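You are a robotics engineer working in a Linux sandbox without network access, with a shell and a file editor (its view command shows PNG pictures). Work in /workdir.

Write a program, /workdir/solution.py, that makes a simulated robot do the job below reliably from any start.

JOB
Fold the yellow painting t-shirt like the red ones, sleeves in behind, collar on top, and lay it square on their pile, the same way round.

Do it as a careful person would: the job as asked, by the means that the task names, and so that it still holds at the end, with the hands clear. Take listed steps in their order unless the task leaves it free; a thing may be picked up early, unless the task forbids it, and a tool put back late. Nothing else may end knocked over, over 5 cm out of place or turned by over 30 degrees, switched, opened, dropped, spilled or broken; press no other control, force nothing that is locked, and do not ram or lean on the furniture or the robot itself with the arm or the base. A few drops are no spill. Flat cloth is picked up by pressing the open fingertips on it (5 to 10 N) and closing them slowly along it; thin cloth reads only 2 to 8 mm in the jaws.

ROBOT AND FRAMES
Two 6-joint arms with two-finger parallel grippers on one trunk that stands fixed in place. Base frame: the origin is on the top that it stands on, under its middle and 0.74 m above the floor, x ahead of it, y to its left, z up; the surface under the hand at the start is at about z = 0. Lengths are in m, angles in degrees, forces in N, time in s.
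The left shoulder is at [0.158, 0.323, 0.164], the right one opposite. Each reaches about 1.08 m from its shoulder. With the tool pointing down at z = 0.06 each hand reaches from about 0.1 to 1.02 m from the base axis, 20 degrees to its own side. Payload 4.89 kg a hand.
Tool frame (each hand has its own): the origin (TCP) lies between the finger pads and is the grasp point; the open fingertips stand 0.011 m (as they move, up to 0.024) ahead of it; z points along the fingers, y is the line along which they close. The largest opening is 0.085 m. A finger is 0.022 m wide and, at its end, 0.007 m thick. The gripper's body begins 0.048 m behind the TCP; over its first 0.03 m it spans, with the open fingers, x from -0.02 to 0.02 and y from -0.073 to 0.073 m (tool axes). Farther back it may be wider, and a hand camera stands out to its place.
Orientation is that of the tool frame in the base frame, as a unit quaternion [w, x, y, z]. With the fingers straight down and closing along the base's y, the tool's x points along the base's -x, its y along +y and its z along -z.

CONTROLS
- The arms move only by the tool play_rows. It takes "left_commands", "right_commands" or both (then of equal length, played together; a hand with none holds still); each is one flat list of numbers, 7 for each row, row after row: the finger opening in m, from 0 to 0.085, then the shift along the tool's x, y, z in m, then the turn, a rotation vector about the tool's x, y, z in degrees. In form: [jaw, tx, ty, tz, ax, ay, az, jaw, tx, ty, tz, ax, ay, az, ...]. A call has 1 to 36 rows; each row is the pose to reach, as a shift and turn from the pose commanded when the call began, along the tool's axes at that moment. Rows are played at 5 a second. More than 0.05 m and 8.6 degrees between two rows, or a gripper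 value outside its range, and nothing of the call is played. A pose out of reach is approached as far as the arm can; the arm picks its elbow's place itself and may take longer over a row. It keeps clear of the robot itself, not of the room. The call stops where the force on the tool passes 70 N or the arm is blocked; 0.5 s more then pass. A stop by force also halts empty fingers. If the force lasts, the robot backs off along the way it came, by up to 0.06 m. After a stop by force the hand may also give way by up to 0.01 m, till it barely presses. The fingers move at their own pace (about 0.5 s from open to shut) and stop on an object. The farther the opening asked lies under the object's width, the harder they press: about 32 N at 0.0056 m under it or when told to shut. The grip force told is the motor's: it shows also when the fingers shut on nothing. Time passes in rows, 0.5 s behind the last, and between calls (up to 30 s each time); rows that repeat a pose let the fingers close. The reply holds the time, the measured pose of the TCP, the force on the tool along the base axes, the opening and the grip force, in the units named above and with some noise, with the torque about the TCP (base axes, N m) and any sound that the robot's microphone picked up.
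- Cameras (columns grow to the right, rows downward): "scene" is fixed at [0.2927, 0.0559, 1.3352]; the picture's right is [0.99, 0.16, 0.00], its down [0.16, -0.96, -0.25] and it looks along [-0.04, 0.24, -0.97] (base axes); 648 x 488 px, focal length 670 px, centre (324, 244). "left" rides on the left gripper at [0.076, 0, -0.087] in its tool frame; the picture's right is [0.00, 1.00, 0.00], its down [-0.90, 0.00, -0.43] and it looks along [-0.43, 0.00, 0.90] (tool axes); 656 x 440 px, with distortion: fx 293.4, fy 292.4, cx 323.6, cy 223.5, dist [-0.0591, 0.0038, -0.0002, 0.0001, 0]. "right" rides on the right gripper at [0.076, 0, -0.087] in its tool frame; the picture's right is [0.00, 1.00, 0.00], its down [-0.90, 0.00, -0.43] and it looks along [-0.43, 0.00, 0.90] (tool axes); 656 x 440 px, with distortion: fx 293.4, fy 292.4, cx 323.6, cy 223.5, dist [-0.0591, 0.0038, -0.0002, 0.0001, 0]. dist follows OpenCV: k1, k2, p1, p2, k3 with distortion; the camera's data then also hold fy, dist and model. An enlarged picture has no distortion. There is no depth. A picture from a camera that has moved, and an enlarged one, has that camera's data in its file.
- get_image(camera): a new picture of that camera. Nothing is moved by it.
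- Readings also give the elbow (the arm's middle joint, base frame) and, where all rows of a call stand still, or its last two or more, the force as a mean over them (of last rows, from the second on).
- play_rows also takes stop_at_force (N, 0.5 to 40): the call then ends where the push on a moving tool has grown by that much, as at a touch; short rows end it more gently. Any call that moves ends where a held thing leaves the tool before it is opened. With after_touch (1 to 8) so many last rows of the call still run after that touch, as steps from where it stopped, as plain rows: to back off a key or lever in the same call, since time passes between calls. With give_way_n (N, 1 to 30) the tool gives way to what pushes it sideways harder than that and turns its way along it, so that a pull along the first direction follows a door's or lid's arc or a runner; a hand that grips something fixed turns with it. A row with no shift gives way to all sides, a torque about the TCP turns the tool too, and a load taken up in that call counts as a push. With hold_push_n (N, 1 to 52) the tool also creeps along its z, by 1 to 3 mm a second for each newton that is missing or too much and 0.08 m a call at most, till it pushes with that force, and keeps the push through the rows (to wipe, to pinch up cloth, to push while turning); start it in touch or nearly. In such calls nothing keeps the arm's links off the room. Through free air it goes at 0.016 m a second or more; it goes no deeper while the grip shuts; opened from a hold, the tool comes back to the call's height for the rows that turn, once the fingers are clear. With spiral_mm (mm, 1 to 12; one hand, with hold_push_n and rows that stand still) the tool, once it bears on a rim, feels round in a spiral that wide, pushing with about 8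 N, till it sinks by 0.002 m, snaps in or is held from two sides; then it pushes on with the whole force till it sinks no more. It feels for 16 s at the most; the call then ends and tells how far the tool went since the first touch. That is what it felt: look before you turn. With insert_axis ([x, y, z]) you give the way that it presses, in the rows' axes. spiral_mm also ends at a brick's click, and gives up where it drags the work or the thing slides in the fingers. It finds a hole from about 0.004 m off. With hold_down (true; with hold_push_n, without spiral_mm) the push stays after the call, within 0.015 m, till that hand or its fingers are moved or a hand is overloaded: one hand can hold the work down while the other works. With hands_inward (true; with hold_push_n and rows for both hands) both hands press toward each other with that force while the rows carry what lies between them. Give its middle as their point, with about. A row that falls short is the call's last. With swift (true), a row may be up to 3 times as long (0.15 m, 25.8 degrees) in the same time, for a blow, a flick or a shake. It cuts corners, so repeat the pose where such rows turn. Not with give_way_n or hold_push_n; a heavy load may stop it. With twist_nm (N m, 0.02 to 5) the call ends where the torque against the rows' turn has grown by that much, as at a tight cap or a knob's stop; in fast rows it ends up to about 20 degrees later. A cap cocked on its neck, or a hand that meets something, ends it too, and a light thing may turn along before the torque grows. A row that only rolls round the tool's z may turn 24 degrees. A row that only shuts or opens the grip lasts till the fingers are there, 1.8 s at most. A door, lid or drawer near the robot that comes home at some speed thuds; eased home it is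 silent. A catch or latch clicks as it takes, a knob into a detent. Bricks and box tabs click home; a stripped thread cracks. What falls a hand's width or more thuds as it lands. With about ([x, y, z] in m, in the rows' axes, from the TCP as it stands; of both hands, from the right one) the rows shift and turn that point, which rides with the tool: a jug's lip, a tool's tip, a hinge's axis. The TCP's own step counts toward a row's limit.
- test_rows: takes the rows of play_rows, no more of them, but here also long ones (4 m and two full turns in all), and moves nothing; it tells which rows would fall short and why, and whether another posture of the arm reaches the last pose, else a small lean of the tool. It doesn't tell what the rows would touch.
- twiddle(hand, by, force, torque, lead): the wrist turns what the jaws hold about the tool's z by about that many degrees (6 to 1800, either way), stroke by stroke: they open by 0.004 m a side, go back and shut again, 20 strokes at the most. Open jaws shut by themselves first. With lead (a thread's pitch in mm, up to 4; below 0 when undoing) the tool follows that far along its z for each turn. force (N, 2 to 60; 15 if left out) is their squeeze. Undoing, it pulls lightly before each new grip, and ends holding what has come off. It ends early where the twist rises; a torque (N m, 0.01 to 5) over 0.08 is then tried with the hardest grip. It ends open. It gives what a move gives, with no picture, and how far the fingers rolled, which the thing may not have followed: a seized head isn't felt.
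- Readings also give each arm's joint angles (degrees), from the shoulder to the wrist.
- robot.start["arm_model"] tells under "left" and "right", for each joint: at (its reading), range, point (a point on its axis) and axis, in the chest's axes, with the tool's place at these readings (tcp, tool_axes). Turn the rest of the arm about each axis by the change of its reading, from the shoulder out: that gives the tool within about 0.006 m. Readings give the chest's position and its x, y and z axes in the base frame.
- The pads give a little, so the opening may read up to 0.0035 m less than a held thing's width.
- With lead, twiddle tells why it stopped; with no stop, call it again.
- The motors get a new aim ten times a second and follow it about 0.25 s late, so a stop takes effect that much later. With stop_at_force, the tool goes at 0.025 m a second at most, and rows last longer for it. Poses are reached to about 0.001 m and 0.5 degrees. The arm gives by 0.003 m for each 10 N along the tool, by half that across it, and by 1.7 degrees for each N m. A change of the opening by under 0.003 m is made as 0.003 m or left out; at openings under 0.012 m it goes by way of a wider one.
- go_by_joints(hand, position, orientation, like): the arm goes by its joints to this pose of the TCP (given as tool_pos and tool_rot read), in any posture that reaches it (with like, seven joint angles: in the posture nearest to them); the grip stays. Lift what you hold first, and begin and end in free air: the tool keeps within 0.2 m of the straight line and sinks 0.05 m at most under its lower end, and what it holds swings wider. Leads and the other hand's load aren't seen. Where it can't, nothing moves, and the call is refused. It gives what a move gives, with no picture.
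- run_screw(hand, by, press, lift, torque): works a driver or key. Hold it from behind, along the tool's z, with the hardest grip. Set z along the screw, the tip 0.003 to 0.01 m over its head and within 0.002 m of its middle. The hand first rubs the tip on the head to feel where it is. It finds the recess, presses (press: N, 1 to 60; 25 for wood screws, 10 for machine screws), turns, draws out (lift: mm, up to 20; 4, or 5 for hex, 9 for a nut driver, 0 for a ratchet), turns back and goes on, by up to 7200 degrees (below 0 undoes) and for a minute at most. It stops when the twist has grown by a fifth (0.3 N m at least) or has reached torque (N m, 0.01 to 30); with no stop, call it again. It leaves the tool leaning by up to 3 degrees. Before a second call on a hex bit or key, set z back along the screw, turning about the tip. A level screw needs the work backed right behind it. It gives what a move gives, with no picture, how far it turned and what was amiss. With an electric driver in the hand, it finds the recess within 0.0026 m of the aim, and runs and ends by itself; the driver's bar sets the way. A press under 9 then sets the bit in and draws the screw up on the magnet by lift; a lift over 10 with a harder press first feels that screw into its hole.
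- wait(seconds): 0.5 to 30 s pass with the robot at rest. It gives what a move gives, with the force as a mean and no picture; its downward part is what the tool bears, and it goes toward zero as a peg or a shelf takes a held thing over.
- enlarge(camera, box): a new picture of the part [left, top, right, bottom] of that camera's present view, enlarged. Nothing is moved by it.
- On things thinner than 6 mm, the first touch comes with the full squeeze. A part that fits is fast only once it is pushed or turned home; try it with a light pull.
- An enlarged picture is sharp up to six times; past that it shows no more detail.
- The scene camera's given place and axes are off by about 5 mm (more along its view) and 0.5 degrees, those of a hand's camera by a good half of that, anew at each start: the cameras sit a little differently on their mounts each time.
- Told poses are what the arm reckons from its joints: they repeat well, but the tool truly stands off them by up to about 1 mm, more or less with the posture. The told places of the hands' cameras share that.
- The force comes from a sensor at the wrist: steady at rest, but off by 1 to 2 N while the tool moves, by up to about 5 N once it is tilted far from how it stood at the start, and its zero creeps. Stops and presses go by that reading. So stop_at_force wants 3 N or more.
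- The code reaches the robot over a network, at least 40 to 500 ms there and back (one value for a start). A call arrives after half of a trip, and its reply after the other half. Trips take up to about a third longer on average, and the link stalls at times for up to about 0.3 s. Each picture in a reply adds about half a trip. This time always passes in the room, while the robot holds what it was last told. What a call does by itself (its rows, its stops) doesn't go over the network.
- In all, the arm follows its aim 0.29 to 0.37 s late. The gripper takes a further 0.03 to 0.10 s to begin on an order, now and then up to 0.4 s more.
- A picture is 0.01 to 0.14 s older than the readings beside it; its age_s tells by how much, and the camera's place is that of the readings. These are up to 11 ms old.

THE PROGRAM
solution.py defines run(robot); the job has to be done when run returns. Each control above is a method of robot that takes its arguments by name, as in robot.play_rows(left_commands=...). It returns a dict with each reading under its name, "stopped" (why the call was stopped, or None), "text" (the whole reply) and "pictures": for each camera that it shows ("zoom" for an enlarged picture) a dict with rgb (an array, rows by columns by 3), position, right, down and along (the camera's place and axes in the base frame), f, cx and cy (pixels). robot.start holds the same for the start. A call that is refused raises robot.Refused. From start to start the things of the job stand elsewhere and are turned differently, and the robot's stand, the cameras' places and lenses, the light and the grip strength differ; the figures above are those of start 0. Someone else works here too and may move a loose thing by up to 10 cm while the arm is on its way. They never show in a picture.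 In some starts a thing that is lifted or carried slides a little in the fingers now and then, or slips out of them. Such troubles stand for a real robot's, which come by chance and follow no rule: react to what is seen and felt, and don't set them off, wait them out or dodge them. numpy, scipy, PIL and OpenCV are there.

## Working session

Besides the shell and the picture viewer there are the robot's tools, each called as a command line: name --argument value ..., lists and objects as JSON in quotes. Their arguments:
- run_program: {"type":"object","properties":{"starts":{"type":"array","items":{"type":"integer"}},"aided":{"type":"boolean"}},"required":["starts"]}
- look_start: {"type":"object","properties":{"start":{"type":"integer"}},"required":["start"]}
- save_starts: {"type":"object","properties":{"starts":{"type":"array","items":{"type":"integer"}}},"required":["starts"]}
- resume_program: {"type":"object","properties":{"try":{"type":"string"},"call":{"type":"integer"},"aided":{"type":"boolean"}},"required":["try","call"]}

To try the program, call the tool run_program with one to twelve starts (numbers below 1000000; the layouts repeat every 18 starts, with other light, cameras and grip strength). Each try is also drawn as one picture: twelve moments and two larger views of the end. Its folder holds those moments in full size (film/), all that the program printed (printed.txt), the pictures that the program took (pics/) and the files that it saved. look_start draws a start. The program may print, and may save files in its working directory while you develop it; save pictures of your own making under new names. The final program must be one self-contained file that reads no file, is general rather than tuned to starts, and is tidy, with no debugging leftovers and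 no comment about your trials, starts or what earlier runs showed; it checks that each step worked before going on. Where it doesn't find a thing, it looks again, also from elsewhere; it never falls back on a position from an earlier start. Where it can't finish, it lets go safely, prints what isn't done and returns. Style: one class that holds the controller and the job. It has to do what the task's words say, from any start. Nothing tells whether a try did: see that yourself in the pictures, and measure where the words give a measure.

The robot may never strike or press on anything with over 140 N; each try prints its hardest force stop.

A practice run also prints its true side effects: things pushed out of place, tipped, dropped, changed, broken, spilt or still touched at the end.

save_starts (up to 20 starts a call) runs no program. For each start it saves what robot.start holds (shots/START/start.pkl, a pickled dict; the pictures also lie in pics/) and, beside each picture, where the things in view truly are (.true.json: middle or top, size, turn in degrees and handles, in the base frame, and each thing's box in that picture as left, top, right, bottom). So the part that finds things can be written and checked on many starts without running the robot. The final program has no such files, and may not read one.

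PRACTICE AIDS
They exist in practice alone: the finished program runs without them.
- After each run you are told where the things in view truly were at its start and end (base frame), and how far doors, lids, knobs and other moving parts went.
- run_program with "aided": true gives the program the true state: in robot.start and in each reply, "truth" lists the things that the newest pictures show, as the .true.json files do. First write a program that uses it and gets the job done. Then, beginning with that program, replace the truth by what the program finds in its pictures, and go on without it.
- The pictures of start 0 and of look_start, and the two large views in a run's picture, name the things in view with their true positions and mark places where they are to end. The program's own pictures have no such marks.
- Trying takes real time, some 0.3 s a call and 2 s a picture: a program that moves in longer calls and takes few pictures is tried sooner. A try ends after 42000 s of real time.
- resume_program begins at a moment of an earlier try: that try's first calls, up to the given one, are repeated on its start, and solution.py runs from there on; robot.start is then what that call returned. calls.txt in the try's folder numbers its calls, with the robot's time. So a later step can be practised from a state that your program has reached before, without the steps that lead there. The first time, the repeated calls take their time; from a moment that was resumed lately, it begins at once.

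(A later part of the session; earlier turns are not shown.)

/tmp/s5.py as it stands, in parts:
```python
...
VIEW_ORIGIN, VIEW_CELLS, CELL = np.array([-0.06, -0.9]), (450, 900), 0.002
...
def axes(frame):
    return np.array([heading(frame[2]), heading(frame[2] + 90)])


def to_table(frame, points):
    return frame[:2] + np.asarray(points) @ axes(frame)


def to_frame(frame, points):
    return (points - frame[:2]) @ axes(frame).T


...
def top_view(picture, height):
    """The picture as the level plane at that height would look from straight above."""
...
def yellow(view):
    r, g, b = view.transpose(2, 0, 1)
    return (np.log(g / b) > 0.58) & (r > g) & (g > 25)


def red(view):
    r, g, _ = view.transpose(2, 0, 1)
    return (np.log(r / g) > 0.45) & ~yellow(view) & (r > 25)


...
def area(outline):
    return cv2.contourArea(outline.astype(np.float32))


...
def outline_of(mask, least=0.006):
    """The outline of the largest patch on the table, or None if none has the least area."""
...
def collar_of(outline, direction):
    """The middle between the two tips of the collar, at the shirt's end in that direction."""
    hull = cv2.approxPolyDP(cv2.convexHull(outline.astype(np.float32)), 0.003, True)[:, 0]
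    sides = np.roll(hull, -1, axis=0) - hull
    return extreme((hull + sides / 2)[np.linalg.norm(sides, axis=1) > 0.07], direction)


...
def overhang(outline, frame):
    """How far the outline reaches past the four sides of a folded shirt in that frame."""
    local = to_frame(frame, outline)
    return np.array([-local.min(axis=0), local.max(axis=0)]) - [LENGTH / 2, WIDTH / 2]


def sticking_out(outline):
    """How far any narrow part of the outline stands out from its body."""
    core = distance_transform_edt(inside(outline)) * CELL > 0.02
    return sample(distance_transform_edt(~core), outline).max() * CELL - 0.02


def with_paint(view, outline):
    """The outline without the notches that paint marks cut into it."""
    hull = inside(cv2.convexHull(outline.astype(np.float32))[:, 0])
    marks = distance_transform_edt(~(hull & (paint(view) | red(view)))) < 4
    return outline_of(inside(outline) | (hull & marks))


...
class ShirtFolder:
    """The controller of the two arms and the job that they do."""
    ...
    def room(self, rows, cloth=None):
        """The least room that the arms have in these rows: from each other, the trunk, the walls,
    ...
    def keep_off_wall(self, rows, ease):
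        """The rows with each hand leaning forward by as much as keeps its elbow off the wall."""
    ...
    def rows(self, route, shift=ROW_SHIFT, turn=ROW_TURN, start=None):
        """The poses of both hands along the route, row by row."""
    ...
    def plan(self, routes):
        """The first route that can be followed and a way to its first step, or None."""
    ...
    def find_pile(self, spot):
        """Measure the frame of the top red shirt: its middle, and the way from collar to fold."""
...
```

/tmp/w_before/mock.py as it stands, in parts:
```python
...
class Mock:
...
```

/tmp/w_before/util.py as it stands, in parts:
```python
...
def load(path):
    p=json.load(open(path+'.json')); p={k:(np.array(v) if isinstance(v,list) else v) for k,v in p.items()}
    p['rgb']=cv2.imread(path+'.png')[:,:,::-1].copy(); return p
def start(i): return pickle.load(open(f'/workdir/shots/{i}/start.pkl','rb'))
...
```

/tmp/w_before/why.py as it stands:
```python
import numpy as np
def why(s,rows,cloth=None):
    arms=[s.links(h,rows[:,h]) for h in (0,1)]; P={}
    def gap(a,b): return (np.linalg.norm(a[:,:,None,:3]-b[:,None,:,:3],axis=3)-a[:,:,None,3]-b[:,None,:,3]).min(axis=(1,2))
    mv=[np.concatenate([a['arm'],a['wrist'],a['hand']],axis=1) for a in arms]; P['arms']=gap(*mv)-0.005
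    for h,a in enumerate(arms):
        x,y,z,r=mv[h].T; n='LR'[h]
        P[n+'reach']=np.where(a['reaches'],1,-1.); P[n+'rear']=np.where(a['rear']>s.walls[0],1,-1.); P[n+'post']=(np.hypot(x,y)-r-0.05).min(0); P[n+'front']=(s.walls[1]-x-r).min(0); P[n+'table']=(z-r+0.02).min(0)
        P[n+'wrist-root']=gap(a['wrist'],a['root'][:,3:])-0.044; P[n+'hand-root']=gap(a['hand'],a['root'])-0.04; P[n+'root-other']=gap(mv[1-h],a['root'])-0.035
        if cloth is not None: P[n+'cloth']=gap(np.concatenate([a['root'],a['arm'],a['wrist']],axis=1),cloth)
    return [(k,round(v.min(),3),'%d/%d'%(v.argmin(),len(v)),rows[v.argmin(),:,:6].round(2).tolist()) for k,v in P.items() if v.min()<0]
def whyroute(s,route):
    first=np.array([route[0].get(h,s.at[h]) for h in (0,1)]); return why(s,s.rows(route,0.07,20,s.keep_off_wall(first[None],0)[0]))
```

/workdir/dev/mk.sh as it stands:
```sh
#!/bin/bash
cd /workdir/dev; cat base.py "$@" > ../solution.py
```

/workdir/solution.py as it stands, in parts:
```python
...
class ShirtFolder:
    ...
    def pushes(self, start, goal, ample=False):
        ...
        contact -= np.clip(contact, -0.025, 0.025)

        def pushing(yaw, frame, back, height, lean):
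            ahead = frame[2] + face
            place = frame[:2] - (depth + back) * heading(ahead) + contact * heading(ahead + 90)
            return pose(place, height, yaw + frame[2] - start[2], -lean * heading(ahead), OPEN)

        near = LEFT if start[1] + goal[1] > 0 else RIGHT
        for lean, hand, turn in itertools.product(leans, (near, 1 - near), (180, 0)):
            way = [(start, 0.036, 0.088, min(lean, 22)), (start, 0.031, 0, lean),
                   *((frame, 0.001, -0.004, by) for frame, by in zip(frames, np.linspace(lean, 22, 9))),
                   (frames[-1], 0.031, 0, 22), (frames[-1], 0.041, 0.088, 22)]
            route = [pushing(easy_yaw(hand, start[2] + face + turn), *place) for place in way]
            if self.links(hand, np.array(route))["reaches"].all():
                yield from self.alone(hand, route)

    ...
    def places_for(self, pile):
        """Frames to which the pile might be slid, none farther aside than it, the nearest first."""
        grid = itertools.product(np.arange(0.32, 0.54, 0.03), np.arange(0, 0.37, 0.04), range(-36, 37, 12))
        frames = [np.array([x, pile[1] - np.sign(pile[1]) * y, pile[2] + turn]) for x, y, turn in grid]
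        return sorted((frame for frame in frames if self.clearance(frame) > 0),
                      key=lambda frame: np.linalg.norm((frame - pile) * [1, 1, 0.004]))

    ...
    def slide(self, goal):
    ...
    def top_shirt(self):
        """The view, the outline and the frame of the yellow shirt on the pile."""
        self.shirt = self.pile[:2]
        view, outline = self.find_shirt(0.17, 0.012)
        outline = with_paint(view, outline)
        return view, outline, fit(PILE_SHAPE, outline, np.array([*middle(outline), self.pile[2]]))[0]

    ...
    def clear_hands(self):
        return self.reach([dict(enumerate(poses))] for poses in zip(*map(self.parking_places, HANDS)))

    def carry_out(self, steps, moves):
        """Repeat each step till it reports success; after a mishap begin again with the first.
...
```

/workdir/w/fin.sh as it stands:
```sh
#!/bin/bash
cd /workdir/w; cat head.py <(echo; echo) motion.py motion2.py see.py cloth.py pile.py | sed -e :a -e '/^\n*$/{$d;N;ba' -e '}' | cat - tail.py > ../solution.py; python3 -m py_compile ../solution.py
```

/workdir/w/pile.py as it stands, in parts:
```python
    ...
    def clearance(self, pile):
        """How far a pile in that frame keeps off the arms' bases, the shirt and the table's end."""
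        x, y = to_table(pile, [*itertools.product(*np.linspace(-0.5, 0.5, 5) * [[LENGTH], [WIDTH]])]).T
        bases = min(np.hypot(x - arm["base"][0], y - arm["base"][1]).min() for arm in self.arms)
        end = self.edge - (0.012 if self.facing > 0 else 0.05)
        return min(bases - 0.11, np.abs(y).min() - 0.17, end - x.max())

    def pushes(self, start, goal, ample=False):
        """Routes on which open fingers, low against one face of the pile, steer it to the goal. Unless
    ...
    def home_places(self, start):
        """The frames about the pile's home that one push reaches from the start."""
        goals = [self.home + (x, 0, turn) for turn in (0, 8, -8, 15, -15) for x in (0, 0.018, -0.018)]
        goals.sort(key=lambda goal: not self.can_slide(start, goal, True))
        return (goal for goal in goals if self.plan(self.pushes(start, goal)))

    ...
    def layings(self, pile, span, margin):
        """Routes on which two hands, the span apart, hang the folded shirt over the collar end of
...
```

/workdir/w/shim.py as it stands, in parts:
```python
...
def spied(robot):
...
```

```bash
cd /workdir/w; cat > t32.py <<'E'
from h1 import *
from mock import Mock
import why
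np.set_printoptions(suppress=True,precision=3,linewidth=200)
s=ShirtFolder(Mock(0,[]))
def rm(route):
    first = np.array([route[0].get(hand, s.at[hand]) for hand in HANDS]); return s.room(s.rows(route, 0.07, 20, s.keep_off_wall(first[None], 0)[0]))
for e,p in ((0.52,[0.284,0.541,-29]),(0.518,[0.286,0.523,-27.8])):
    s.edge=e; p=np.array(p); s.home=p; print(p,s.clearance(p),any(s.layings(p,0.135,0)))
    for x,y,t in itertools.product((0.305,0.32,0.35,0.38),(0,0.02,0.04,0.06),(-12,-6,0,6,12)):
        g=np.array([x,p[1]-y,p[2]+t]); R=[rm(r) for r in s.pushes(p,g)]
        if R: print('  ',g,'%.3f clear %.3f'%(max(R),s.clearance(g)),bool(s.plan(s.pushes(p,g))),[any(s.layings(g,0.13,m)) for m in (0.005,0.012,0.02)])
s.edge=0.522; s.home=np.array([0.341,0.55,-33.9])
for d in itertools.product((-0.02,0,0.02),(-0.02,0.02),(-6,0,6)):
    p=np.array([0.32,0.35,-21.9])+d; print(p,'%.3f'%s.clearance(p),next(s.home_places(p),None))
E
OMP_NUM_THREADS=1 timeout 570 python t32.py
```

```text
[  0.284   0.541 -29.   ] 0.012142543499397696 False
   [  0.305   0.521 -29.   ] -0.017 clear 0.014 False [False, False, False]
   [  0.32    0.521 -29.   ] -0.018 clear 0.026 False [True, False, False]
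   [  0.32    0.501 -35.   ] -0.001 clear 0.022 False [True, False, False]
   [  0.32    0.501 -29.   ] -0.022 clear 0.016 False [True, False, False]
   [  0.35    0.521 -35.   ] 0.003 clear 0.010 True [True, False, False]
   [  0.35    0.521 -29.   ] -0.014 clear 0.012 False [True, True, False]
   [  0.35    0.501 -35.   ] -0.009 clear 0.010 False [True, True, False]
   [  0.35    0.481 -41.   ] -0.001 clear 0.010 False [True, True, False]
   [  0.35    0.481 -35.   ] -0.019 clear 0.010 False [True, True, True]
   [  0.38    0.521 -41.   ] -0.005 clear -0.020 False [True, True, False]
   [  0.38    0.521 -35.   ] -0.005 clear -0.020 False [True, True, False]
   [  0.38    0.521 -29.   ] -0.015 clear -0.018 False [True, True, True]
   [  0.38    0.501 -41.   ] 0.006 clear -0.020 True [True, True, False]
   [  0.38    0.501 -35.   ] -0.003 clear -0.020 False [True, True, True]
   [  0.38    0.501 -29.   ] -0.019 clear -0.018 False [True, True, True]
   [  0.38    0.481 -41.   ] 0.001 clear -0.020 True [True, True, True]
   [  0.38    0.481 -35.   ] -0.014 clear -0.020 False [True, True, True]
[  0.286   0.523 -27.8  ] -0.0012859127432988948 False
   [  0.32    0.483 -33.8  ] -0.012 clear 0.012 False [True, False, False]
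   [  0.35    0.503 -33.8  ] -0.023 clear 0.008 False [True, True, False]
   [  0.35    0.483 -33.8  ] -0.023 clear 0.008 False [True, True, True]
   [  0.35    0.463 -39.8  ] -0.013 clear 0.008 False [True, True, True]
   [  0.38    0.503 -39.8  ] -0.030 clear -0.022 False [True, True, False]
   [  0.38    0.503 -33.8  ] -0.031 clear -0.022 False [True, True, True]
   [  0.38    0.483 -39.8  ] -0.023 clear -0.022 False [True, True, True]
   [  0.38    0.483 -33.8  ] -0.023 clear -0.022 False [True, True, True]
   [  0.38    0.463 -39.8  ] -0.023 clear -0.022 False [True, True, True]
[  0.3    0.33 -27.9 ] 0.023 None
[  0.3    0.33 -21.9 ] 0.030 None
[  0.3    0.33 -15.9 ] 0.032 None
[  0.3    0.37 -27.9 ] 0.013 None
[  0.3    0.37 -21.9 ] 0.017 None
[  0.3    0.37 -15.9 ] 0.021 None
[  0.32   0.33 -27.9 ] 0.023 None
[  0.32   0.33 -21.9 ] 0.030 None
[  0.32   0.33 -15.9 ] 0.038 None
[  0.32   0.37 -27.9 ] 0.030 None
[  0.32   0.37 -21.9 ] 0.035 None
[  0.32   0.37 -15.9 ] 0.041 None
[  0.34   0.33 -27.9 ] 0.023 None
[  0.34   0.33 -21.9 ] 0.029 None
[  0.34   0.33 -15.9 ] 0.034 None
[  0.34   0.37 -27.9 ] 0.025 None
[  0.34   0.37 -21.9 ] 0.029 None
[  0.34   0.37 -15.9 ] 0.034 None
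```

```bash
cd /workdir/w; cat shim.py | head -60; cat mk.sh; cat > x12.py <<'E'
def run(robot):
    robot.start['pictures']=pickle.load(open('/workdir/shots/11/start.pkl','rb'))['pictures']
    spy,s=spied(robot); s.edge=0.728; s.home=np.array([0.242,-0.677,208.7]); s.pile=np.array([0.51,-0.327,217.5]); s.lies='on the pile'
    old=s.reach
    def reach(routes):
        r=old(routes)
        if r and len(r)>8: print('push',[np.round(p,3).tolist() for p in r[1].values()])
        return r
    s.reach=reach
    print(s.carry_out([s.return_pile],12),s.pile); s.clear_hands()
E
./mk.sh x12.py; tail -12 ../solution.py
```

```text
# ---------------------------------------------------------------- development only
import pickle, time, traceback
np.set_printoptions(suppress=True, precision=3, linewidth=200)
class Spy:
    def __init__(s, robot):
        s.r = robot; s.Refused = robot.Refused; s.start = dict(robot.start); s.t0 = time.time(); s.t = s.start['t']; s.truth = s.start.get('truth'); s.n = 0; s.seen = {}
        if 'arm_model' not in s.start: s.start['arm_model'] = pickle.load(open('/workdir/shots/0/start.pkl', 'rb'))['arm_model']
    def log(s, *a): print('[%5.1f|%4.0f|%3d]' % (s.t, time.time() - s.t0, s.n), *a, flush=True, file=open('log.txt', 'a'))
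    def once(s, key, text):
        if s.seen.get(key) != text: s.log('   ', key, text)
        s.seen[key] = text
    def show(s):
        for t in s.truth or []:
            if 'paint' in t['name']: s.once('own', f"{t['own_corners']} neck {t['neck']} open {t['lies_open']} top {t['top_z']}"); s.once('corners', t.get('corners'))
            if 'red t' in t['name']: s.once('red%d' % (t['centre'][2] > 0.02), f"{t['centre']} {t['yaw'] - 90}")
    def __getattr__(s, name):
        def call(**k):
            r = getattr(s.r, name)(**k); s.n += 1; s.t = r.get('t', s.t); s.truth = r.get('truth', s.truth)
            if name == 'play_rows':
                n = len(next(iter(k.values()))) // 7
                s.log('rows', n, *[f"{h[0]}{np.round(r[h+'_tool_pos'],3)} F{r[h+'_wrist_force']} w{r[h+'_width']}" for h in NAME if h + '_commands' in k], (r['stopped'] or '')[:150], ' '.join(l[:150] for l in r['text'].split('\n') if 'short' in l or 'sound' in l))
            elif name == 'test_rows':
                if 'short' in r['text']: s.log('test', r['text'][:130].replace('\n', ' '))
            else:
                s.log(name, k.get('camera', ''))
                if name == 'get_image': s.show()
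            return r
        return call
def spied(robot):
    spy = Spy(robot); s = ShirtFolder(spy)
    def wrap(name, result=True):
        f = getattr(s, name)
        def g(*a, **k):
            if not result: spy.log('>>', name, s.lies)
            if name == 'check_stack': spy.log('   pile', s.pile)
            try: r = f(*a, **k)
            except RuntimeError as e: spy.log('!!', name, e); raise
            if result: spy.log('<<', name, r if name != 'find_pile' else s.pile)
            return r
        setattr(s, name, g)
    for n in 'open_out trail spread lay_by_hem fold_side fold_up fetch_pile slide stack check_stack return_pile put_down'.split(): wrap(n, False)
    for n in 'pile_moved still_there pinch stretch shirt_frame find_pile'.split(): wrap(n)
    return spy, s
#!/bin/bash
cd /workdir/w; cat head.py <(echo; echo) motion.py motion2.py see.py cloth.py pile.py shim.py $1 > ../solution.py; python3 -m py_compile ../solution.py
    for n in 'pile_moved still_there pinch stretch shirt_frame find_pile'.split(): wrap(n)
    return spy, s
def run(robot):
    robot.start['pictures']=pickle.load(open('/workdir/shots/11/start.pkl','rb'))['pictures']
    spy,s=spied(robot); s.edge=0.728; s.home=np.array([0.242,-0.677,208.7]); s.pile=np.array([0.51,-0.327,217.5]); s.lies='on the pile'
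    old=s.reach
    def reach(routes):
        r=old(routes)
        if r and len(r)>8: print('push',[np.round(p,3).tolist() for p in r[1].values()])
        return r
    s.reach=reach
    print(s.carry_out([s.return_pile],12),s.pile); s.clear_hands()
```

resume_program --try "044_start245" --call 141

```text
start 245: the program ran to its end; ended at 316 s after 14 calls; force stops 0; side effects: none; picture: runs/045_start245/film.png
truly, at the start (base frame, m): painting t-shirt middle [0.286, -0.419, 0.026], its own corners (two of the hem, then the upper outer ends) [[0.305, -0.421, 0.001], [0.259, -0.373, 0.001], [0.229, -0.343, 0.005], [0.367, -0.476, 0.001]], the middle of its top edge [0.259, -0.307, 0.001], 24% lying open; folded red t-shirt middle [0.239, -0.676, 0.031], turned -62.0 degrees; folded red t-shirt middle [0.245, -0.671, 0.01], turned -64.0 degrees
truly, at the end (base frame, m): painting t-shirt middle [0.227, -0.675, 0.056], its own corners (two of the hem, then the upper outer ends) [[0.281, -0.587, 0.05], [0.323, -0.648, 0.046], [0.263, -0.682, 0.063], [0.249, -0.684, 0.05]], the middle of its top edge [0.334, -0.63, 0.043], 27% lying open; folded red t-shirt middle [0.231, -0.662, 0.031], turned -59.0 degrees; folded red t-shirt middle [0.234, -0.666, 0.01], turned -63.0 degrees
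truly, parts that move: teal box left lid wing turns from 90 (shut) to 0 (open) degrees: 0 at the start, 0 to 0 on the way, 0 at the end; teal box left back ear turns from 90 (shut) to 0 (open) degrees: 0 at the start, 0 to 0 on the way, 0 at the end; teal box lid turns from 90 (shut) to 0 (open) degrees: -0 at the start, -0 to -0 on the way, -0 at the end; teal box lid flap turns from 90 (shut) to 0 (open) degrees: 0 at the start, 0 to 0 on the way, 0 at the end; teal box back wall turns from 90 (shut) to 0 (open) degrees: -0 at the start, -0 to -0 on the way, -0 at the end; teal box left side turns from 90 (shut) to 0 (open) degrees: 0 at the start, 0 to 0 on the way, 0 at the end; teal box left front ear turns from 90 (shut) to 0 (open) degrees: -0 at the start, -0 to -0 on the way, -0 at the end
push [[0.622, -0.241, 0.0, 36.054, 11.319, 8.24, 0.085]]
True [  0.235  -0.674 210.62 ]
```

```bash
cd /workdir/w; cat > x13.py <<'E'
def run(robot):
    global LEANS,TURNS
    robot.start['pictures']=pickle.load(open('/workdir/shots/11/start.pkl','rb'))['pictures']
    spy,s=spied(robot); s.edge=0.728; s.home=np.array([0.242,-0.677,208.7]); s.pile=np.array([0.51,-0.327,217.5]); s.lies='on the pile'
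    old=s.reach
    def reach(routes):
        r=old(routes)
        if r and len(r)>8: print('push',[np.round(p,3).tolist() for p in r[1].values()])
        return r
    s.reach=reach
    LEANS,TURNS=(6,),(180,0)
    print(s.carry_out([s.return_pile],3),s.pile)
    LEANS,TURNS=(32,),(0,)
    g=next(g for g in s.places_for(s.pile) if s.plan(s.pushes(s.pile,g))); print(g); s.slide(g); print(s.top_shirt()[2])
    LEANS,TURNS=(22,14),(180,0)
    print(s.carry_out([s.return_pile],3),s.pile); s.clear_hands()
E
./mk.sh x13.py; sed -i 's/itertools.product(leans, (near, 1 - near), (180, 0))/itertools.product(LEANS, (near, 1 - near), TURNS)/' ../solution.py; grep -c LEANS ../solution.py
```

```text
5
```

resume_program --try "044_start245" --call 141

```text
start 245: the program ran to its end; ended at 344 s after 35 calls; force stops 0; side effects: none; picture: runs/046_start245/film.png
truly, at the start (base frame, m): painting t-shirt middle [0.286, -0.419, 0.026], its own corners (two of the hem, then the upper outer ends) [[0.305, -0.421, 0.001], [0.259, -0.373, 0.001], [0.229, -0.343, 0.005], [0.367, -0.476, 0.001]], the middle of its top edge [0.259, -0.307, 0.001], 24% lying open; folded red t-shirt middle [0.239, -0.676, 0.031], turned -62.0 degrees; folded red t-shirt middle [0.245, -0.671, 0.01], turned -64.0 degrees
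truly, at the end (base frame, m): painting t-shirt middle [0.237, -0.683, 0.056], its own corners (two of the hem, then the upper outer ends) [[0.286, -0.594, 0.05], [0.331, -0.653, 0.046], [0.272, -0.69, 0.063], [0.258, -0.692, 0.05]], the middle of its top edge [0.342, -0.634, 0.044], 27% lying open; folded red t-shirt middle [0.24, -0.671, 0.031], turned -57.0 degrees; folded red t-shirt middle [0.239, -0.674, 0.01], turned -60.0 degrees
truly, parts that move: teal box left lid wing turns from 90 (shut) to 0 (open) degrees: 0 at the start, 0 to 0 on the way, 0 at the end; teal box left back ear turns from 90 (shut) to 0 (open) degrees: 0 at the start, 0 to 0 on the way, 0 at the end; teal box left side turns from 90 (shut) to 0 (open) degrees: 0 at the start, 0 to 0 on the way, 0 at the end; teal box lid turns from 90 (shut) to 0 (open) degrees: -0 at the start, -0 to -0 on the way, -0 at the end; teal box lid flap turns from 90 (shut) to 0 (open) degrees: 0 at the start, 0 to 0 on the way, 0 at the end; teal box left front ear turns from 90 (shut) to 0 (open) degrees: -0 at the start, -0 to -0 on the way, -0 at the end; teal box front wall turns from 90 (shut) to 0 (open) degrees: -0 at the start, -0 to -0 on the way, -0 at the end; teal box back wall turns from 90 (shut) to 0 (open) degrees: -0 at the start, -0 to -0 on the way, -0 at the end
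push [[0.62, -0.239, 0.0, 37.577, 4.755, 3.659, 0.085]]
True [  0.235  -0.676 211.296]
[  0.32   -0.636 211.296]
push [[0.111, -0.752, 0.0, 31.296, -27.344, -16.623, 0.085]]
[  0.313  -0.634 216.34 ]
push [[0.432, -0.549, 0.0, 35.966, 17.806, 12.921, 0.085]]
True [  0.244  -0.682 213.311]
```

```bash
cd /workdir/w; ./fin.sh; OMP_NUM_THREADS=1 python g19.py 037 044
```

```text
037 216 L 0 ang   -2 pitch  50 lean  -5 -18 | strip  -5 slant  -3 len 219 |   8  -4   5   4 foldmid  -4 collar  -0 out 4
037 219 L 3 ang  161 pitch  35 lean  -5   5 | strip   1 slant   3 len 215 |  -5   6  -8  -7 foldmid   0 collar   1 out 4
037 220 L 4 ang    2 pitch  20 lean  -5 -20 | strip  -4 slant  -2 len 218 |   7  -5  10   2 foldmid  -3 collar  11 out 4
037 221 L 5 ang    6 pitch  34 lean -17 -35 | strip  -5 slant   1 len 215 |  -3  -1   8  12 foldmid  -5 collar  -2 out 4
037 223 L 7 ang -155 pitch  34 lean -19  -5 | strip   4 slant  -2 len 216 |  -2   3  -9   6 foldmid   3 collar  13 out 4
037 226 L10 ang  -23 pitch  50 lean  -4 -18 | strip   3 slant  -2 len 206 |  -6   0   3  -2 foldmid  -4 collar   3 out 5
037 227 L11 ang -162 pitch  18 lean -37 -17 | strip   1 slant  -1 len 212 |  -3   1   4  10 foldmid  -3 collar   6 out 6
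037 228 L12 ang  -15 pitch  35 lean   5  -5 | strip  -3 slant  -3 len 210 |  -7   6   4  -4 foldmid  -2 collar  -2 out 5
037 229 L13 ang   21 pitch  34 lean -17 -35 | strip  -4 slant  -5 len 209 | -19  12   3   7 foldmid  -5 collar -15 out 5
037 230 L14 ang   27 pitch  20 lean -18 -37 | strip  -8 slant  -1 len 213 |  -9   8   1  18 foldmid   1 collar  -2 out 6
037 231 L15 ang   26 pitch  20 lean  -5 -20 | strip  -2 slant  -2 len 215 | -13  11  13   7 foldmid  -4 collar -10 out 4
044 235 L 1 ang  -29 pitch  50 lean   4  -5 | strip -11 slant   4 len 215 |  -5   2  -4  -9 foldmid  -5 collar -10 out 4
044 236 L 2 ang   24 pitch  35 lean -17 -35 | strip -25 slant  -3 len 221 |   1   3  -4 -14 foldmid  -1 collar  -6 out 4
044 239 L 5 ang    4 pitch  34 lean -17 -35 | strip -12 slant  -4 len 220 |  -0   6  18 -10 foldmid  -6 collar -37 out 7
044 239 L 5 ang   14 pitch  34 lean -17 -35 | strip -14 slant   5 len 221 |   1   7   0   5 foldmid   0 collar   3 out 6
044 240 L 6 ang   21 pitch  34 lean -17 -35 | strip  -4 slant   3 len 216 |   0  13  -4   8 foldmid   0 collar  18 out 5
044 241 L 7 ang -157 pitch  35 lean  -5   4 | strip  -4 slant  -3 len 215 |  -5   4  14  -8 foldmid  -1 collar  -2 out 8
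044 242 L 8 ang    2 pitch  20 lean  -5 -20 | strip  -9 slant   6 len 213 | -13  12  -5   5 foldmid  -1 collar   9 out 8
044 243 L 9 ang   19 pitch  20 lean -18 -37 | strip  -4 slant  -0 len 213 |   5   0   2   6 foldmid   0 collar   9 out 5
044 245 L11 ang -142 pitch  35 lean  -5   5 | strip  12 slant   1 len 213 |  -6   3 -12   9 foldmid   8 collar  25 out 6
044 247 L13 ang   21 pitch  34 lean -17 -35 | strip -11 slant  -0 len 220 |   5   4 -10   9 foldmid  -0 collar  12 out 4
044 248 L14 ang   26 pitch  19 lean -18 -37 | strip  -5 slant  -1 len 218 |  -1  11  14  -8 foldmid  -4 collar -19 out 6
044 250 L16 ang  -20 pitch  35 lean   4  -5 | strip   5 slant  -2 len 219 |   5  -2   4   4 foldmid  -4 collar  15 out 6
044 251 L17 ang    3 pitch  35 lean  -5 -19 | strip  -4 slant   0 len 218 |  -2   8   8  -3 foldmid  -4 collar  -3 out 4
```

View /tmp/m.png

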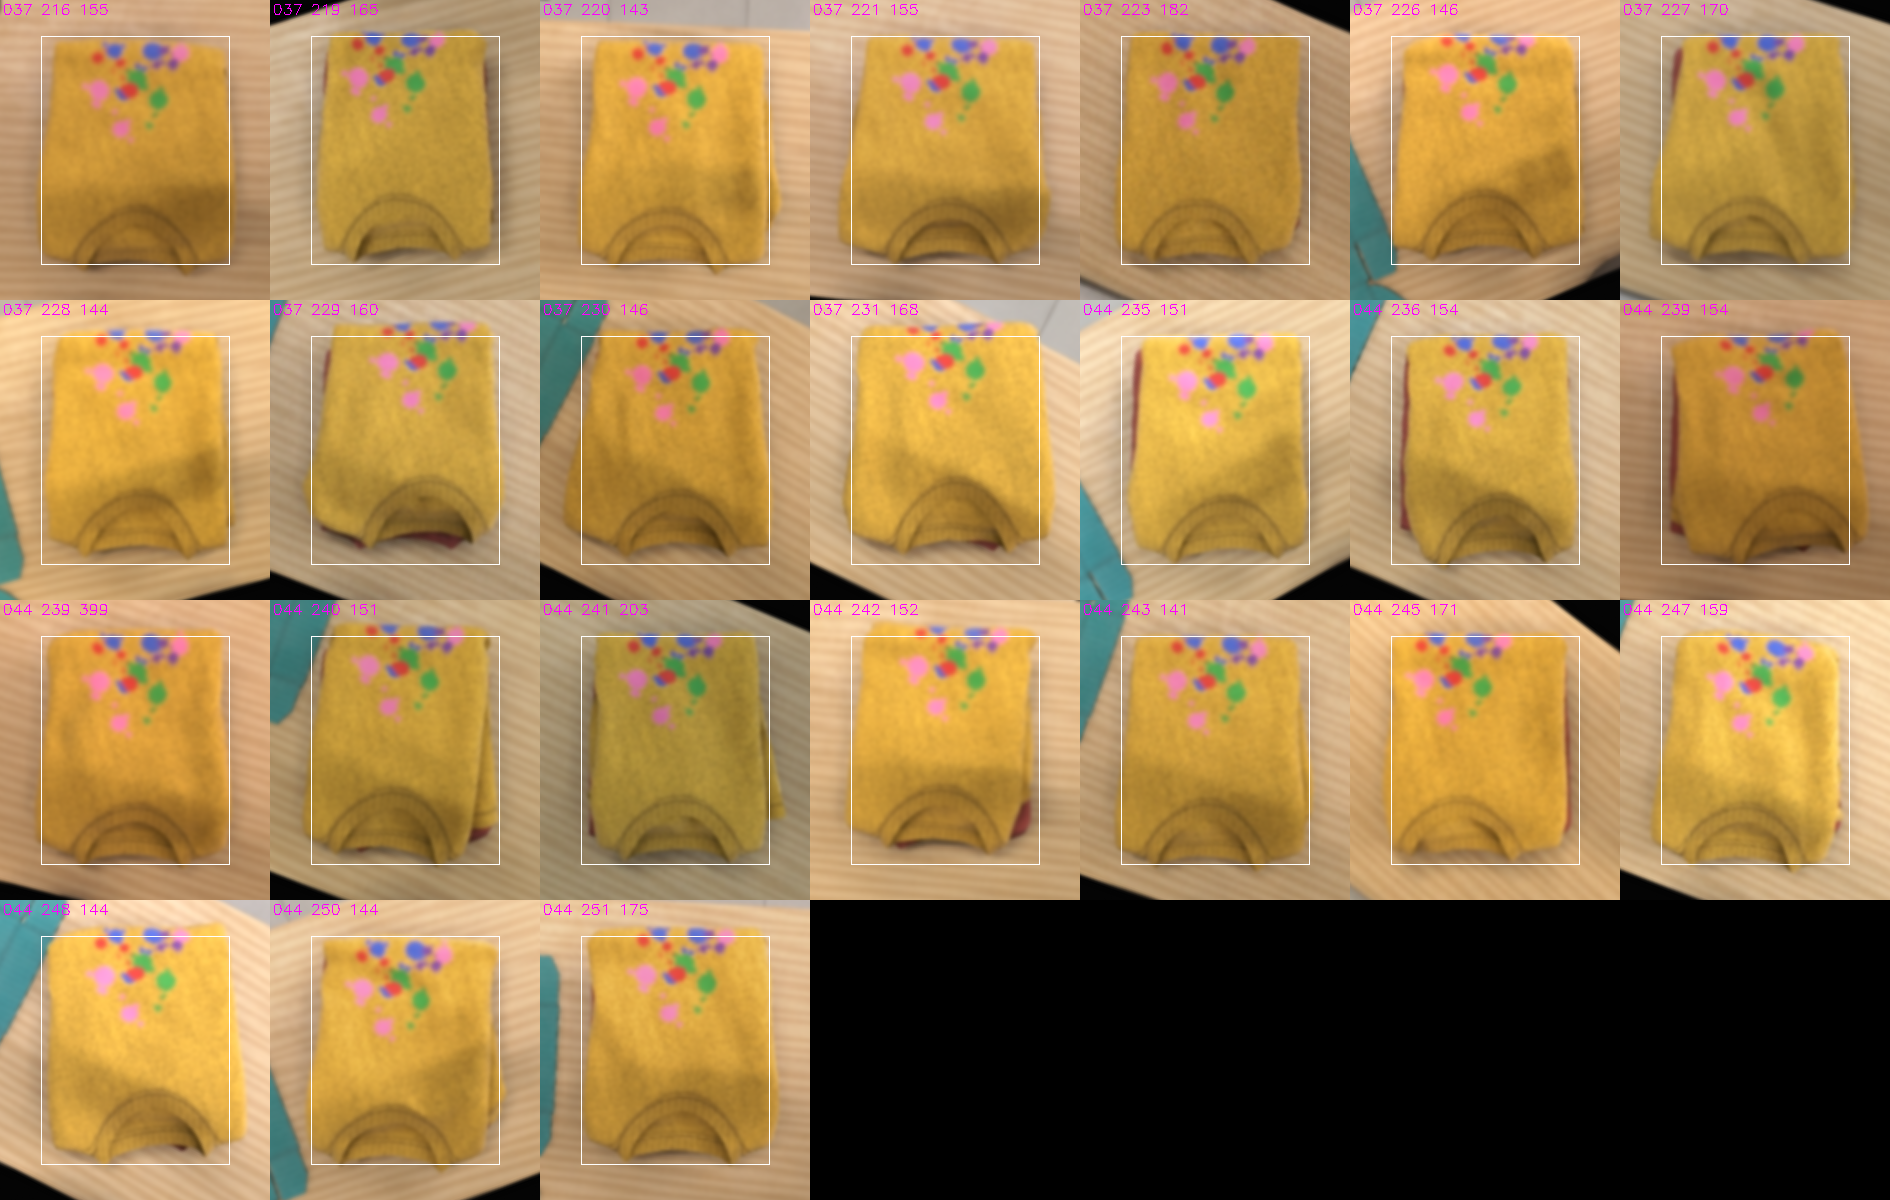

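```bash
cd /workdir/w; diff old/final_v3.py old/final_v4.py; OMP_NUM_THREADS=1 python g19.py 034 036; cat g18.py
```

```text
902c902
<         onward, crease = axes(frame)[0], to_frame(frame, outline)[:, 0].max() - LENGTH + 0.007
---
>         onward, crease = axes(frame)[0], to_frame(frame, outline)[:, 0].max() - LENGTH + 0.005
1083a1084,1096
>     def carries(self, frame, outline):
>         """Routes that take the shirt by its fold and lay it on the pile. Where they can, the hands
>         grip with the sideways lean that the laying needs, so that they do not twist the cloth."""
>         inward, across = axes(frame)
>         for splay, share in ((0, 1), (5, 1), (0, 0), (8, 0), (16, 0)):
>             upright = self.edge_grips(frame, outline, splay, True)
>             for laying in self.layings(self.pile, np.linalg.norm((upright[LEFT] - upright[RIGHT])[:2]), 0):
>                 aside = share * (laying[0][LEFT] + laying[0][RIGHT])[4:6] @ axes(self.pile)[1] / 2
>                 grips = {hand: shifted(grip, lean=aside * across) for hand, grip in upright.items()}
>                 lift = [{hand: shifted(grips[hand], by * inward, rise, lean * inward, 0) for hand in HANDS}
>                         for by, rise, lean in ((0.03, 0.07, 0), (0.1, 0.16, 0), (0.14, 0.29, 20))]
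>                 yield [grips, *lift, *laying]
> 
1095,1104c1108
< 
<         def routes():
<             for splay in (0, 8, 16):
<                 grips = self.edge_grips(frame, outline, splay, True)
<                 lift = [{hand: shifted(grips[hand], by * inward, rise, lean * inward, 0) for hand in HANDS}
<                         for by, rise, lean in ((0.03, 0.07, 0), (0.1, 0.16, 0), (0.14, 0.29, 20))]
<                 for laying in self.layings(self.pile, np.linalg.norm((grips[LEFT] - grips[RIGHT])[:2]), 0):
<                     yield [grips, *lift, *laying]
< 
<         route = self.take(routes(), outline, [0.009 * inward] * 2, "carry the shirt to the pile")
---
>         route = self.take(self.carries(frame, outline), outline, [0.009 * inward] * 2, "stack the shirt")
034 180 L 0 ang   -4 pitch  49 lean -16 -32 | strip  -9 slant   1 len 215 |  -9   1  -7  13 foldmid   4 collar   9 out 6
034 181 L 1 ang  -29 pitch  50 lean   5  -5 | strip  -7 slant   5 len 227 |   8 -10   3  -2 foldmid  -1 collar  -6 out 4
034 183 L 3 ang  161 pitch  20 lean  -5   5 | strip  12 slant   1 len 218 |   1   3  -8  13 foldmid   9 collar  43 out 5
034 186 L 6 ang   24 pitch  34 lean -17 -35 | strip  -6 slant  -1 len 221 |   5  -3  -7  22 foldmid   5 collar  11 out 5
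034 186 L 6 ang   20 pitch  34 lean -17 -35 | strip   3 slant  -2 len 217 |  -1   3   2  11 foldmid   3 collar  -1 out 4
034 188 L 8 ang    1 pitch  20 lean  -5 -19 | strip  -6 slant   2 len 214 | -12   9 -11  11 foldmid   2 collar   3 out 5
034 189 L 9 ang   18 pitch  20 lean -18 -37 | strip   0 slant  -0 len 224 |   8  -7  -3  15 foldmid   2 collar   5 out 4
034 190 L10 ang  -23 pitch  50 lean  -4 -18 | strip  -2 slant  -1 len 211 |  -4  -6  -3   7 foldmid   1 collar   3 out 6
034 191 L11 ang -164 pitch  18 lean -37 -17 | strip   8 slant   1 len 209 |  -4  -2  -4  -4 foldmid   0 collar   4 out 7
034 192 L12 ang  -15 pitch  50 lean   4  -4 | strip   2 slant  -1 len 214 |   2  -8   4   5 foldmid   2 collar   4 out 5
034 194 L14 ang   26 pitch  20 lean -18 -37 | strip  -2 slant   1 len 226 |   6   3  -3  19 foldmid   2 collar   6 out 4
034 195 L15 ang   26 pitch  20 lean  -5 -19 | strip  -1 slant  -3 len 224 |   6  -7  -7   3 foldmid   3 collar   2 out 5
034 197 L17 ang    3 pitch  20 lean  -5 -20 | strip  -1 slant   7 len 224 |   5  -6  -7   2 foldmid   2 collar  11 out 4
036 199 L 1 ang  -28 pitch  50 lean   4  -4 | strip  -3 slant   3 len 210 | -12   5  -1  -4 foldmid  -2 collar  -0 out 5
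036 200 L 2 ang   22 pitch  34 lean -17 -35 | strip  -7 slant  -1 len 212 |  -8   6   6   7 foldmid  -1 collar -11 out 6
036 201 L 3 ang  161 pitch  35 lean  -5   5 | strip   4 slant  -3 len 213 | -12  16  -5  -6 foldmid   4 collar  -3 out 7
036 202 L 4 ang    3 pitch  20 lean  -5 -20 | strip  -8 slant  -1 len 215 | -25  17  -2   4 foldmid   1 collar   6 out 6
036 202 L 4 ang    3 pitch  20 lean  -5 -19 | strip  -7 slant  -1 len 217 | -25  14   4  -4 foldmid  -4 collar   1 out 5
036 202 L 4 ang    2 pitch  20 lean  -5 -20 | strip  -4 slant   0 len 214 | -25  15   8  -5 foldmid  -5 collar  -4 out 4
036 202 L 4 ang    3 pitch  20 lean  -5 -19 | strip   0 slant  -5 len 216 | -24  13  -3  -7 foldmid  -1 collar  -7 out 5
036 203 L 5 ang    6 pitch  34 lean -17 -35 | strip  -4 slant   3 len 217 |   1  -2   8   8 foldmid  -6 collar -13 out 5
036 204 L 6 ang   24 pitch  20 lean -18 -37 | strip  -8 slant  -3 len 218 |  -8  13  -9  13 foldmid   2 collar  -1 out 5
036 205 L 7 ang -138 pitch  35 lean  -5   5 | strip  -0 slant   1 len 219 |  -3   1  -3 -10 foldmid  -6 collar   0 out 4
036 209 L11 ang -160 pitch  19 lean -37 -18 | strip  17 slant   3 len 213 | -18  12  -9  24 foldmid   5 collar  26 out 5
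036 209 L11 ang -130 pitch  20 lean -20  -5 | strip   6 slant  -2 len 216 | -18   4 -12  11 foldmid   8 collar  29 out 6
036 209 L11 ang -136 pitch  35 lean  -5   5 | strip   7 slant  -1 len 219 |  -8   1  -3   7 foldmid   7 collar  30 out 4
036 211 L13 ang   20 pitch  34 lean -17 -35 | strip -13 slant   6 len 216 | -19  15   0  -6 foldmid  -1 collar -13 out 4
036 212 L14 ang   26 pitch  19 lean -18 -37 | strip  -1 slant   1 len 205 | -20  10  -0  -1 foldmid  -3 collar   1 out 4
036 213 L15 ang   19 pitch  20 lean   5  -5 | strip  -2 slant   3 len 215 | -10   9   6   0 foldmid  -3 collar   3 out 5
036 214 L16 ang  -19 pitch  35 lean   4  -5 | strip  15 slant   2 len 218 |   2  -2  -3  -4 foldmid  -1 collar  11 out 5
# every flat lay, half, strip and packet of final runs, larger: g18.py run...
from h1 import *
import json
ims=[]
for run in sorted(sum((glob.glob('/workdir/runs/%s*'%r) for r in sys.argv[1:]),[])):
    st=int(run.split('start')[1]); f=-1 if st%18 in (3,7,11) else 1; seen=[]
    for p in sorted(glob.glob(run+'/pics/*t.png'))[2:]:
        pos=json.load(open(p[:-4]+'.json'))['position']
        if pos[2]<0.395 or abs(pos[1])>0.2: continue
        v=top_view(load(p[:-4]),0.006); o=outline_of(yellow(v))
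        if o is not None: seen.append((p.split('/')[-1][:3],v,o))
    for i,(n,v,o) in enumerate(seen):
        w=np.ptp(o,axis=0)
        if w[0]>0.38 and w[1]<0.23 and i+1<len(seen) and np.ptp(seen[i+1][2],axis=0)[0]<0.3:
            fr,g=fit(STRIP_SHAPE,o,np.array([extreme(o,-f*X)[0],middle(o)[1],bearing(f*X)])); a,b=to_frame(fr,o).T; c=to_frame(fr,collar_of(o,axes(fr)[0]))[1]
            print(st,n,fr.round(3),'collar %d'%(1000*c),*['%d/%d'%(1000*b[abs(a-l)<0.006].max(),-1000*b[abs(a-l)<0.006].min()) for l in (0.03,0.12,0.2,0.28,0.35)])
            c=((to_table(fr,(0.21,0))-VIEW_ORIGIN)/CELL)[::-1]
            for n,v,o in seen[i-2:i+2]:
                im=np.clip(v,0,255).astype(np.uint8)[:,:,::-1].copy()
                im=cv2.resize(cv2.getRectSubPix(im,(235,235),tuple(c))[::-f,::-f],None,fx=1.5,fy=1.5,interpolation=cv2.INTER_CUBIC); cv2.putText(im,'%d %s'%(st,n),(2,12),0,0.42,(255,0,255),1); ims.append(im)
cv2.imwrite('/tmp/m.png',np.vstack([np.hstack(ims[i:i+4]) for i in range(0,len(ims),4)]))
```

```bash
cd /workdir/w; cat > t33.py <<'E'
from h1 import *
import json
for st in (0,1,2,3):
    T=json.load(open(glob.glob('/workdir/shots/%d/**/*scene.true.json'%st,recursive=True)[0])); T=T if isinstance(T,list) else T['things']
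    for t in T:
        if 'red t' in t['name'] or (st==0 and 'paint' in t['name']): print(st,str(t)[:520 if st==0 else 200])
for run in sorted(glob.glob('/workdir/runs/044*'))[:6]:
    p=sorted(glob.glob(run+'/pics/*t.png'))[2:4]
    for q in p[:1]:
        print(q[14:],[np.round(sorted(1000*np.array(cv2.minAreaRect(outline_of(red(top_view(load(q[:-4]),z))).astype(np.float32))[1]))) for z in (0.034,0.024,0.01)])
E
python t33.py; grep -l "own " /workdir/runs/*/log.txt | tail -5; cat ex.sh; cat x11_body.py
```

```text
0 {'name': 'painting t-shirt', 'centre': [0.231, 0.147, 0.026], 'corners': [[0.347, 0.159, 0.005], [0.257, 0.244, 0.031], [0.104, 0.191, 0.007], [0.244, 0.033, 0.008]], 'top_z': 0.073, 'own_corners': [[0.212, 0.146, 0.001], [0.266, 0.107, 0.001], [0.301, 0.082, 0.005], [0.141, 0.188, 0.001]], 'lies_open': 0.24, 'neck': [0.277, 0.042, 0.001], 'box': [242, 306, 361, 422]}
0 {'name': 'folded red t-shirt', 'centre': [0.31, 0.433, 0.031], 'size': [0.189, 0.229, 0.021], 'yaw': 85.0, 'tilt': 0, 'foot_top_z': [0.021, 0.042], 'box': [306, 172, 424, 274]}
0 {'name': 'folded red t-shirt', 'centre': [0.3, 0.435, 0.01], 'size': [0.189, 0.229, 0.021], 'yaw': 83.0, 'tilt': 0, 'foot_top_z': [-0.002, 0.022], 'box': [306, 191, 402, 280]}
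1 {'name': 'folded red t-shirt', 'centre': [0.325, 0.494, 0.031], 'size': [0.189, 0.229, 0.021], 'yaw': 61.0, 'tilt': 0, 'foot_top_z': [0.021, 0.042], 'box': [120, 179, 243, 297]}
1 {'name': 'folded red t-shirt', 'centre': [0.316, 0.491, 0.01], 'size': [0.189, 0.229, 0.021], 'yaw': 58.0, 'tilt': 0, 'foot_top_z': [-0.002, 0.022], 'box': [129, 229, 246, 303]}
2 {'name': 'folded red t-shirt', 'centre': [0.321, 0.476, 0.031], 'size': [0.189, 0.229, 0.021], 'yaw': 113.0, 'tilt': 0, 'foot_top_z': [0.021, 0.042], 'box': [160, 228, 243, 325]}
2 {'name': 'folded red t-shirt', 'centre': [0.314, 0.469, 0.01], 'size': [0.189, 0.229, 0.021], 'yaw': 111.0, 'tilt': 0, 'foot_top_z': [-0.002, 0.022], 'box': [176, 233, 247, 327]}
3 {'name': 'folded red t-shirt', 'centre': [0.269, -0.588, 0.031], 'size': [0.189, 0.229, 0.021], 'yaw': -88.0, 'tilt': 0, 'foot_top_z': [0.021, 0.042], 'box': [94, 130, 251, 275]}
3 {'name': 'folded red t-shirt', 'centre': [0.279, -0.584, 0.01], 'size': [0.189, 0.229, 0.021], 'yaw': -91.0, 'tilt': 0, 'foot_top_z': [-0.002, 0.022], 'box': [96, 183, 254, 284]}
044_start235/pics/004_left.png [array([108., 216.]), array([111., 223.]), array([115., 232.])]
044_start236/pics/004_left.png [array([178., 216.]), array([183., 222.]), array([190., 229.])]
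044_start239/pics/004_left.png [array([183., 220.]), array([188., 226.]), array([195., 236.])]
044_start240/pics/004_left.png [array([ 46., 202.]), array([ 48., 208.]), array([ 50., 215.])]
044_start241/pics/004_right.png [array([180., 216.]), array([186., 222.]), array([192., 230.])]
044_start242/pics/004_left.png [array([179., 217.]), array([184., 224.]), array([191., 232.])]
/workdir/runs/033_start164/log.txt
/workdir/runs/033_start165/log.txt
/workdir/runs/033_start167/log.txt
/workdir/runs/033_start169/log.txt
/workdir/runs/035_start183/log.txt
#!/bin/bash
# ex.sh start 'opts'
cd /workdir/w
case $1 in
230) H='LAYOUT=14; PILE=(0.324,0.462,27); SHIRT=(0.41,0.005)';;
221) H='LAYOUT=5; PILE=(0.32,0.385,6); SHIRT=(0.445,0.0)';;
231) H='LAYOUT=15; PILE=(0.37,0.43,26); SHIRT=(0.445,0.0)';;
esac
(echo "$H"; echo "OPT=dict($2)"; cat x11_body.py) > x11.py; ./mk.sh x11.py
def stack_x(self):
    outline = self.find_shirt(0.17, 0.012)[1]
    frame, gaps = fit(PILE_SHAPE, outline, np.array([*middle(outline), bearing(-self.facing * X)]))
    any(self.fetch_pile() for _ in range(3))
    frame = np.array([*to_table(frame, (LENGTH / 2, 0)), frame[2] + 180])
    inward, across = axes(frame)
    def routes():
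        upright = self.edge_grips(frame, outline, 0, True)
        upright = {h: shifted(g, OPT.get('wide', 0) * SIDE[h] * self.facing * across + OPT.get('deep', 0) * inward, jaw=OPT.get('jaw', 0.047)) for h, g in upright.items()}
        for laying in self.layings(self.pile, np.linalg.norm((upright[LEFT] - upright[RIGHT])[:2]) + OPT.get('stretch', 0), 0):
          for splay in OPT.get('splay', (0, 8, 16)):
            grips = {hand: shifted(grip, lean=(OPT.get('share', 0) * (laying[0][hand][4:6] @ axes(self.pile)[1]) + splay * SIDE[hand] * self.facing) * across) for hand, grip in upright.items()}
            lift = [{hand: shifted(grips[hand], by * inward, rise, lean * inward, 0) for hand in HANDS}
                    for by, rise, lean in ((0.03, 0.07, 0), (0.1, 0.16, 0), (0.14, 0.29, 20))]
            self.last = grips, laying[1]
            yield [grips, *lift, *laying]
    route = self.take(routes(), outline, [0.009 * inward] * 2, "carry the shirt to the pile")
    print(*self.last, sep='\n')
    if OPT.get('watch'):
        self.play(route[:3]); self.pile_moved(); self.play(route[3:5])
    else: self.play([*route[:5], *[route[4]] * OPT.get('pause', 3)], OPT.get('carry', ROW_SHIFT))
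    if OPT.get('pause', 3): self.pile_moved()
    self.play(route[5:9], OPT.get('speed', 0.025))
    self.release(route[9:])
    self.lies = "on the pile"
    view, o, _ = self.top_shirt(); a, b = to_frame(self.pile, o).T; r = cv2.minAreaRect(o.astype(np.float32))
    print(OPT, (1000 * overhang(o, self.pile).T.ravel()).round(), 'fill %.2f' % (area(o) / r[1][0] / r[1][1]), 'collar %d' % (1000 * to_frame(self.pile, collar_of(o, -axes(self.pile)[0]))[1]),
          *['%d/%d' % (1000 * b[abs(a - l) < 0.006].max(), -1000 * b[abs(a - l) < 0.006].min()) for l in (0.09, 0.04, -0.01, -0.06)])
def run(robot):
    robot.start['pictures'] = pickle.load(open('/workdir/shots/%d/start.pkl' % LAYOUT, 'rb'))['pictures']
    spy, s = spied(robot); s.pile = np.array(PILE); s.lies = 'by the hem'; s.shirt = np.array(SHIRT)
    for h in HANDS: s.at[h, 6] = 0.03
    stack_x(s)
```

```bash
cd /workdir/w; cat > g21.py <<'E'
# every stack of the runs, by its worst measure: g21.py run...
from h1 import *
from mock import Mock
import json
np.set_printoptions(suppress=True,precision=3,linewidth=200)
def box(v,fr):
    a,b=np.meshgrid(np.arange(0.15,-0.15,-0.0015),np.arange(0.135,-0.135,-0.0015),indexing='ij'); P=(to_table(fr,np.dstack([a,b]))-VIEW_ORIGIN)/CELL
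    im=np.clip(cv2.remap(v,P[...,1].astype(np.float32),P[...,0].astype(np.float32),cv2.INTER_CUBIC),0,255).astype(np.uint8)[:,:,::-1].copy()
    cv2.rectangle(im,(90-63,100-76),(90+63,100+76),(255,255,255),1); return im
s=ShirtFolder(Mock(6,[])); R=[]; RF=[]
for run in sorted(sum((glob.glob('/workdir/runs/%s*'%r) for r in sys.argv[1:]),[])):
    st=int(run.split('start')[1].split('_')[0])
    P=sorted((p[:-4] for p in glob.glob(run+'/pics/*t.png')),key=lambda p:int(p.split('/')[-1].split('_')[0]))[2:]
    N=[int(p.split('/')[-1].split('_')[0]) for p in P]
    for i in range(len(P)-2):
        if not(N[i+1]==N[i]+1 and 'left' in P[i] and 'right' in P[i+1]): continue
        try:
            v=top_view(load(P[i-2]),0.034); ro=outline_of(red(v)); s.find=lambda *a:(v,ro); s.find_pile(None); pile=s.pile
            v2=top_view(load(P[i+2]),0.054); o=with_paint(v2,outline_of(yellow(v2)))
        except Exception as e: print(st,'?',e); continue
        fill=lambda o:area(o)/np.prod(cv2.minAreaRect(o.astype(np.float32))[1])
        RF.append([fill(ro),sticking_out(ro),*overhang(ro,pile).T.ravel()])
        sides,wp=(overhang(q,pile)+0.0035 for q in (o,outline_of(yellow(v2)|red(v2)))); off=(sides[1]-sides[0])/2; c=to_frame(pile,collar_of(o,-axes(pile)[0]))[1]-off*Y
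        m=dict(edge=abs(sides).max()/0.025,size=abs(sides.sum(0)).max()/0.025,both=abs(wp).max()/0.025,collar=abs(c).max()/0.025,out=sticking_out(o)/0.015,fill=(1-fill(o))/0.2)
        k=max(m,key=m.get); im=box(v2,pile); cv2.putText(im,'%d %s %.2f f%.2f'%(st,k,m[k],fill(o)),(2,12),0,0.45,(255,0,255),1); R.append((m[k],im,m))
print('red',np.mean(RF,0),np.std(RF,0)); R.sort(key=lambda r:r[0]); print(np.array([r[0] for r in R]).round(2))
for k in R[0][2]: print(k,np.percentile([r[2][k] for r in R],[10,50,75,90]))
ims=[r[1] for r in R]; C=10
while len(ims)%C: ims.append(0*ims[0])
cv2.imwrite('/tmp/m.png',np.vstack([np.hstack(ims[i:i+C]) for i in range(0,len(ims),C)]))
E
OMP_NUM_THREADS=1 python g21.py 034 036 037 044
```

```text
red [ 0.909  0.004 -0.01  -0.001 -0.004 -0.005] [0.004 0.001 0.001 0.001 0.001 0.001]
[0.45 0.47 0.52 0.53 0.53 0.54 0.55 0.56 0.57 0.58 0.58 0.6  0.61 0.62 0.63 0.64 0.65 0.65 0.65 0.66 0.67 0.69 0.71 0.72 0.73 0.73 0.75 0.76 0.76 0.76 0.77 0.78 0.79 0.79 0.8  0.81 0.81 0.83 0.84
 0.84 0.84 0.88 0.89 0.92 1.02 1.03 1.03 1.08 1.09 1.12 1.17 1.19 1.48 1.7 ]
edge [0.334 0.533 0.705 0.843]
size [0.209 0.489 0.663 0.892]
both [0.305 0.533 0.67  0.802]
collar [0.103 0.328 0.508 0.937]
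out [0.278 0.345 0.4   0.456]
fill [0.473 0.636 0.723 0.781]
```

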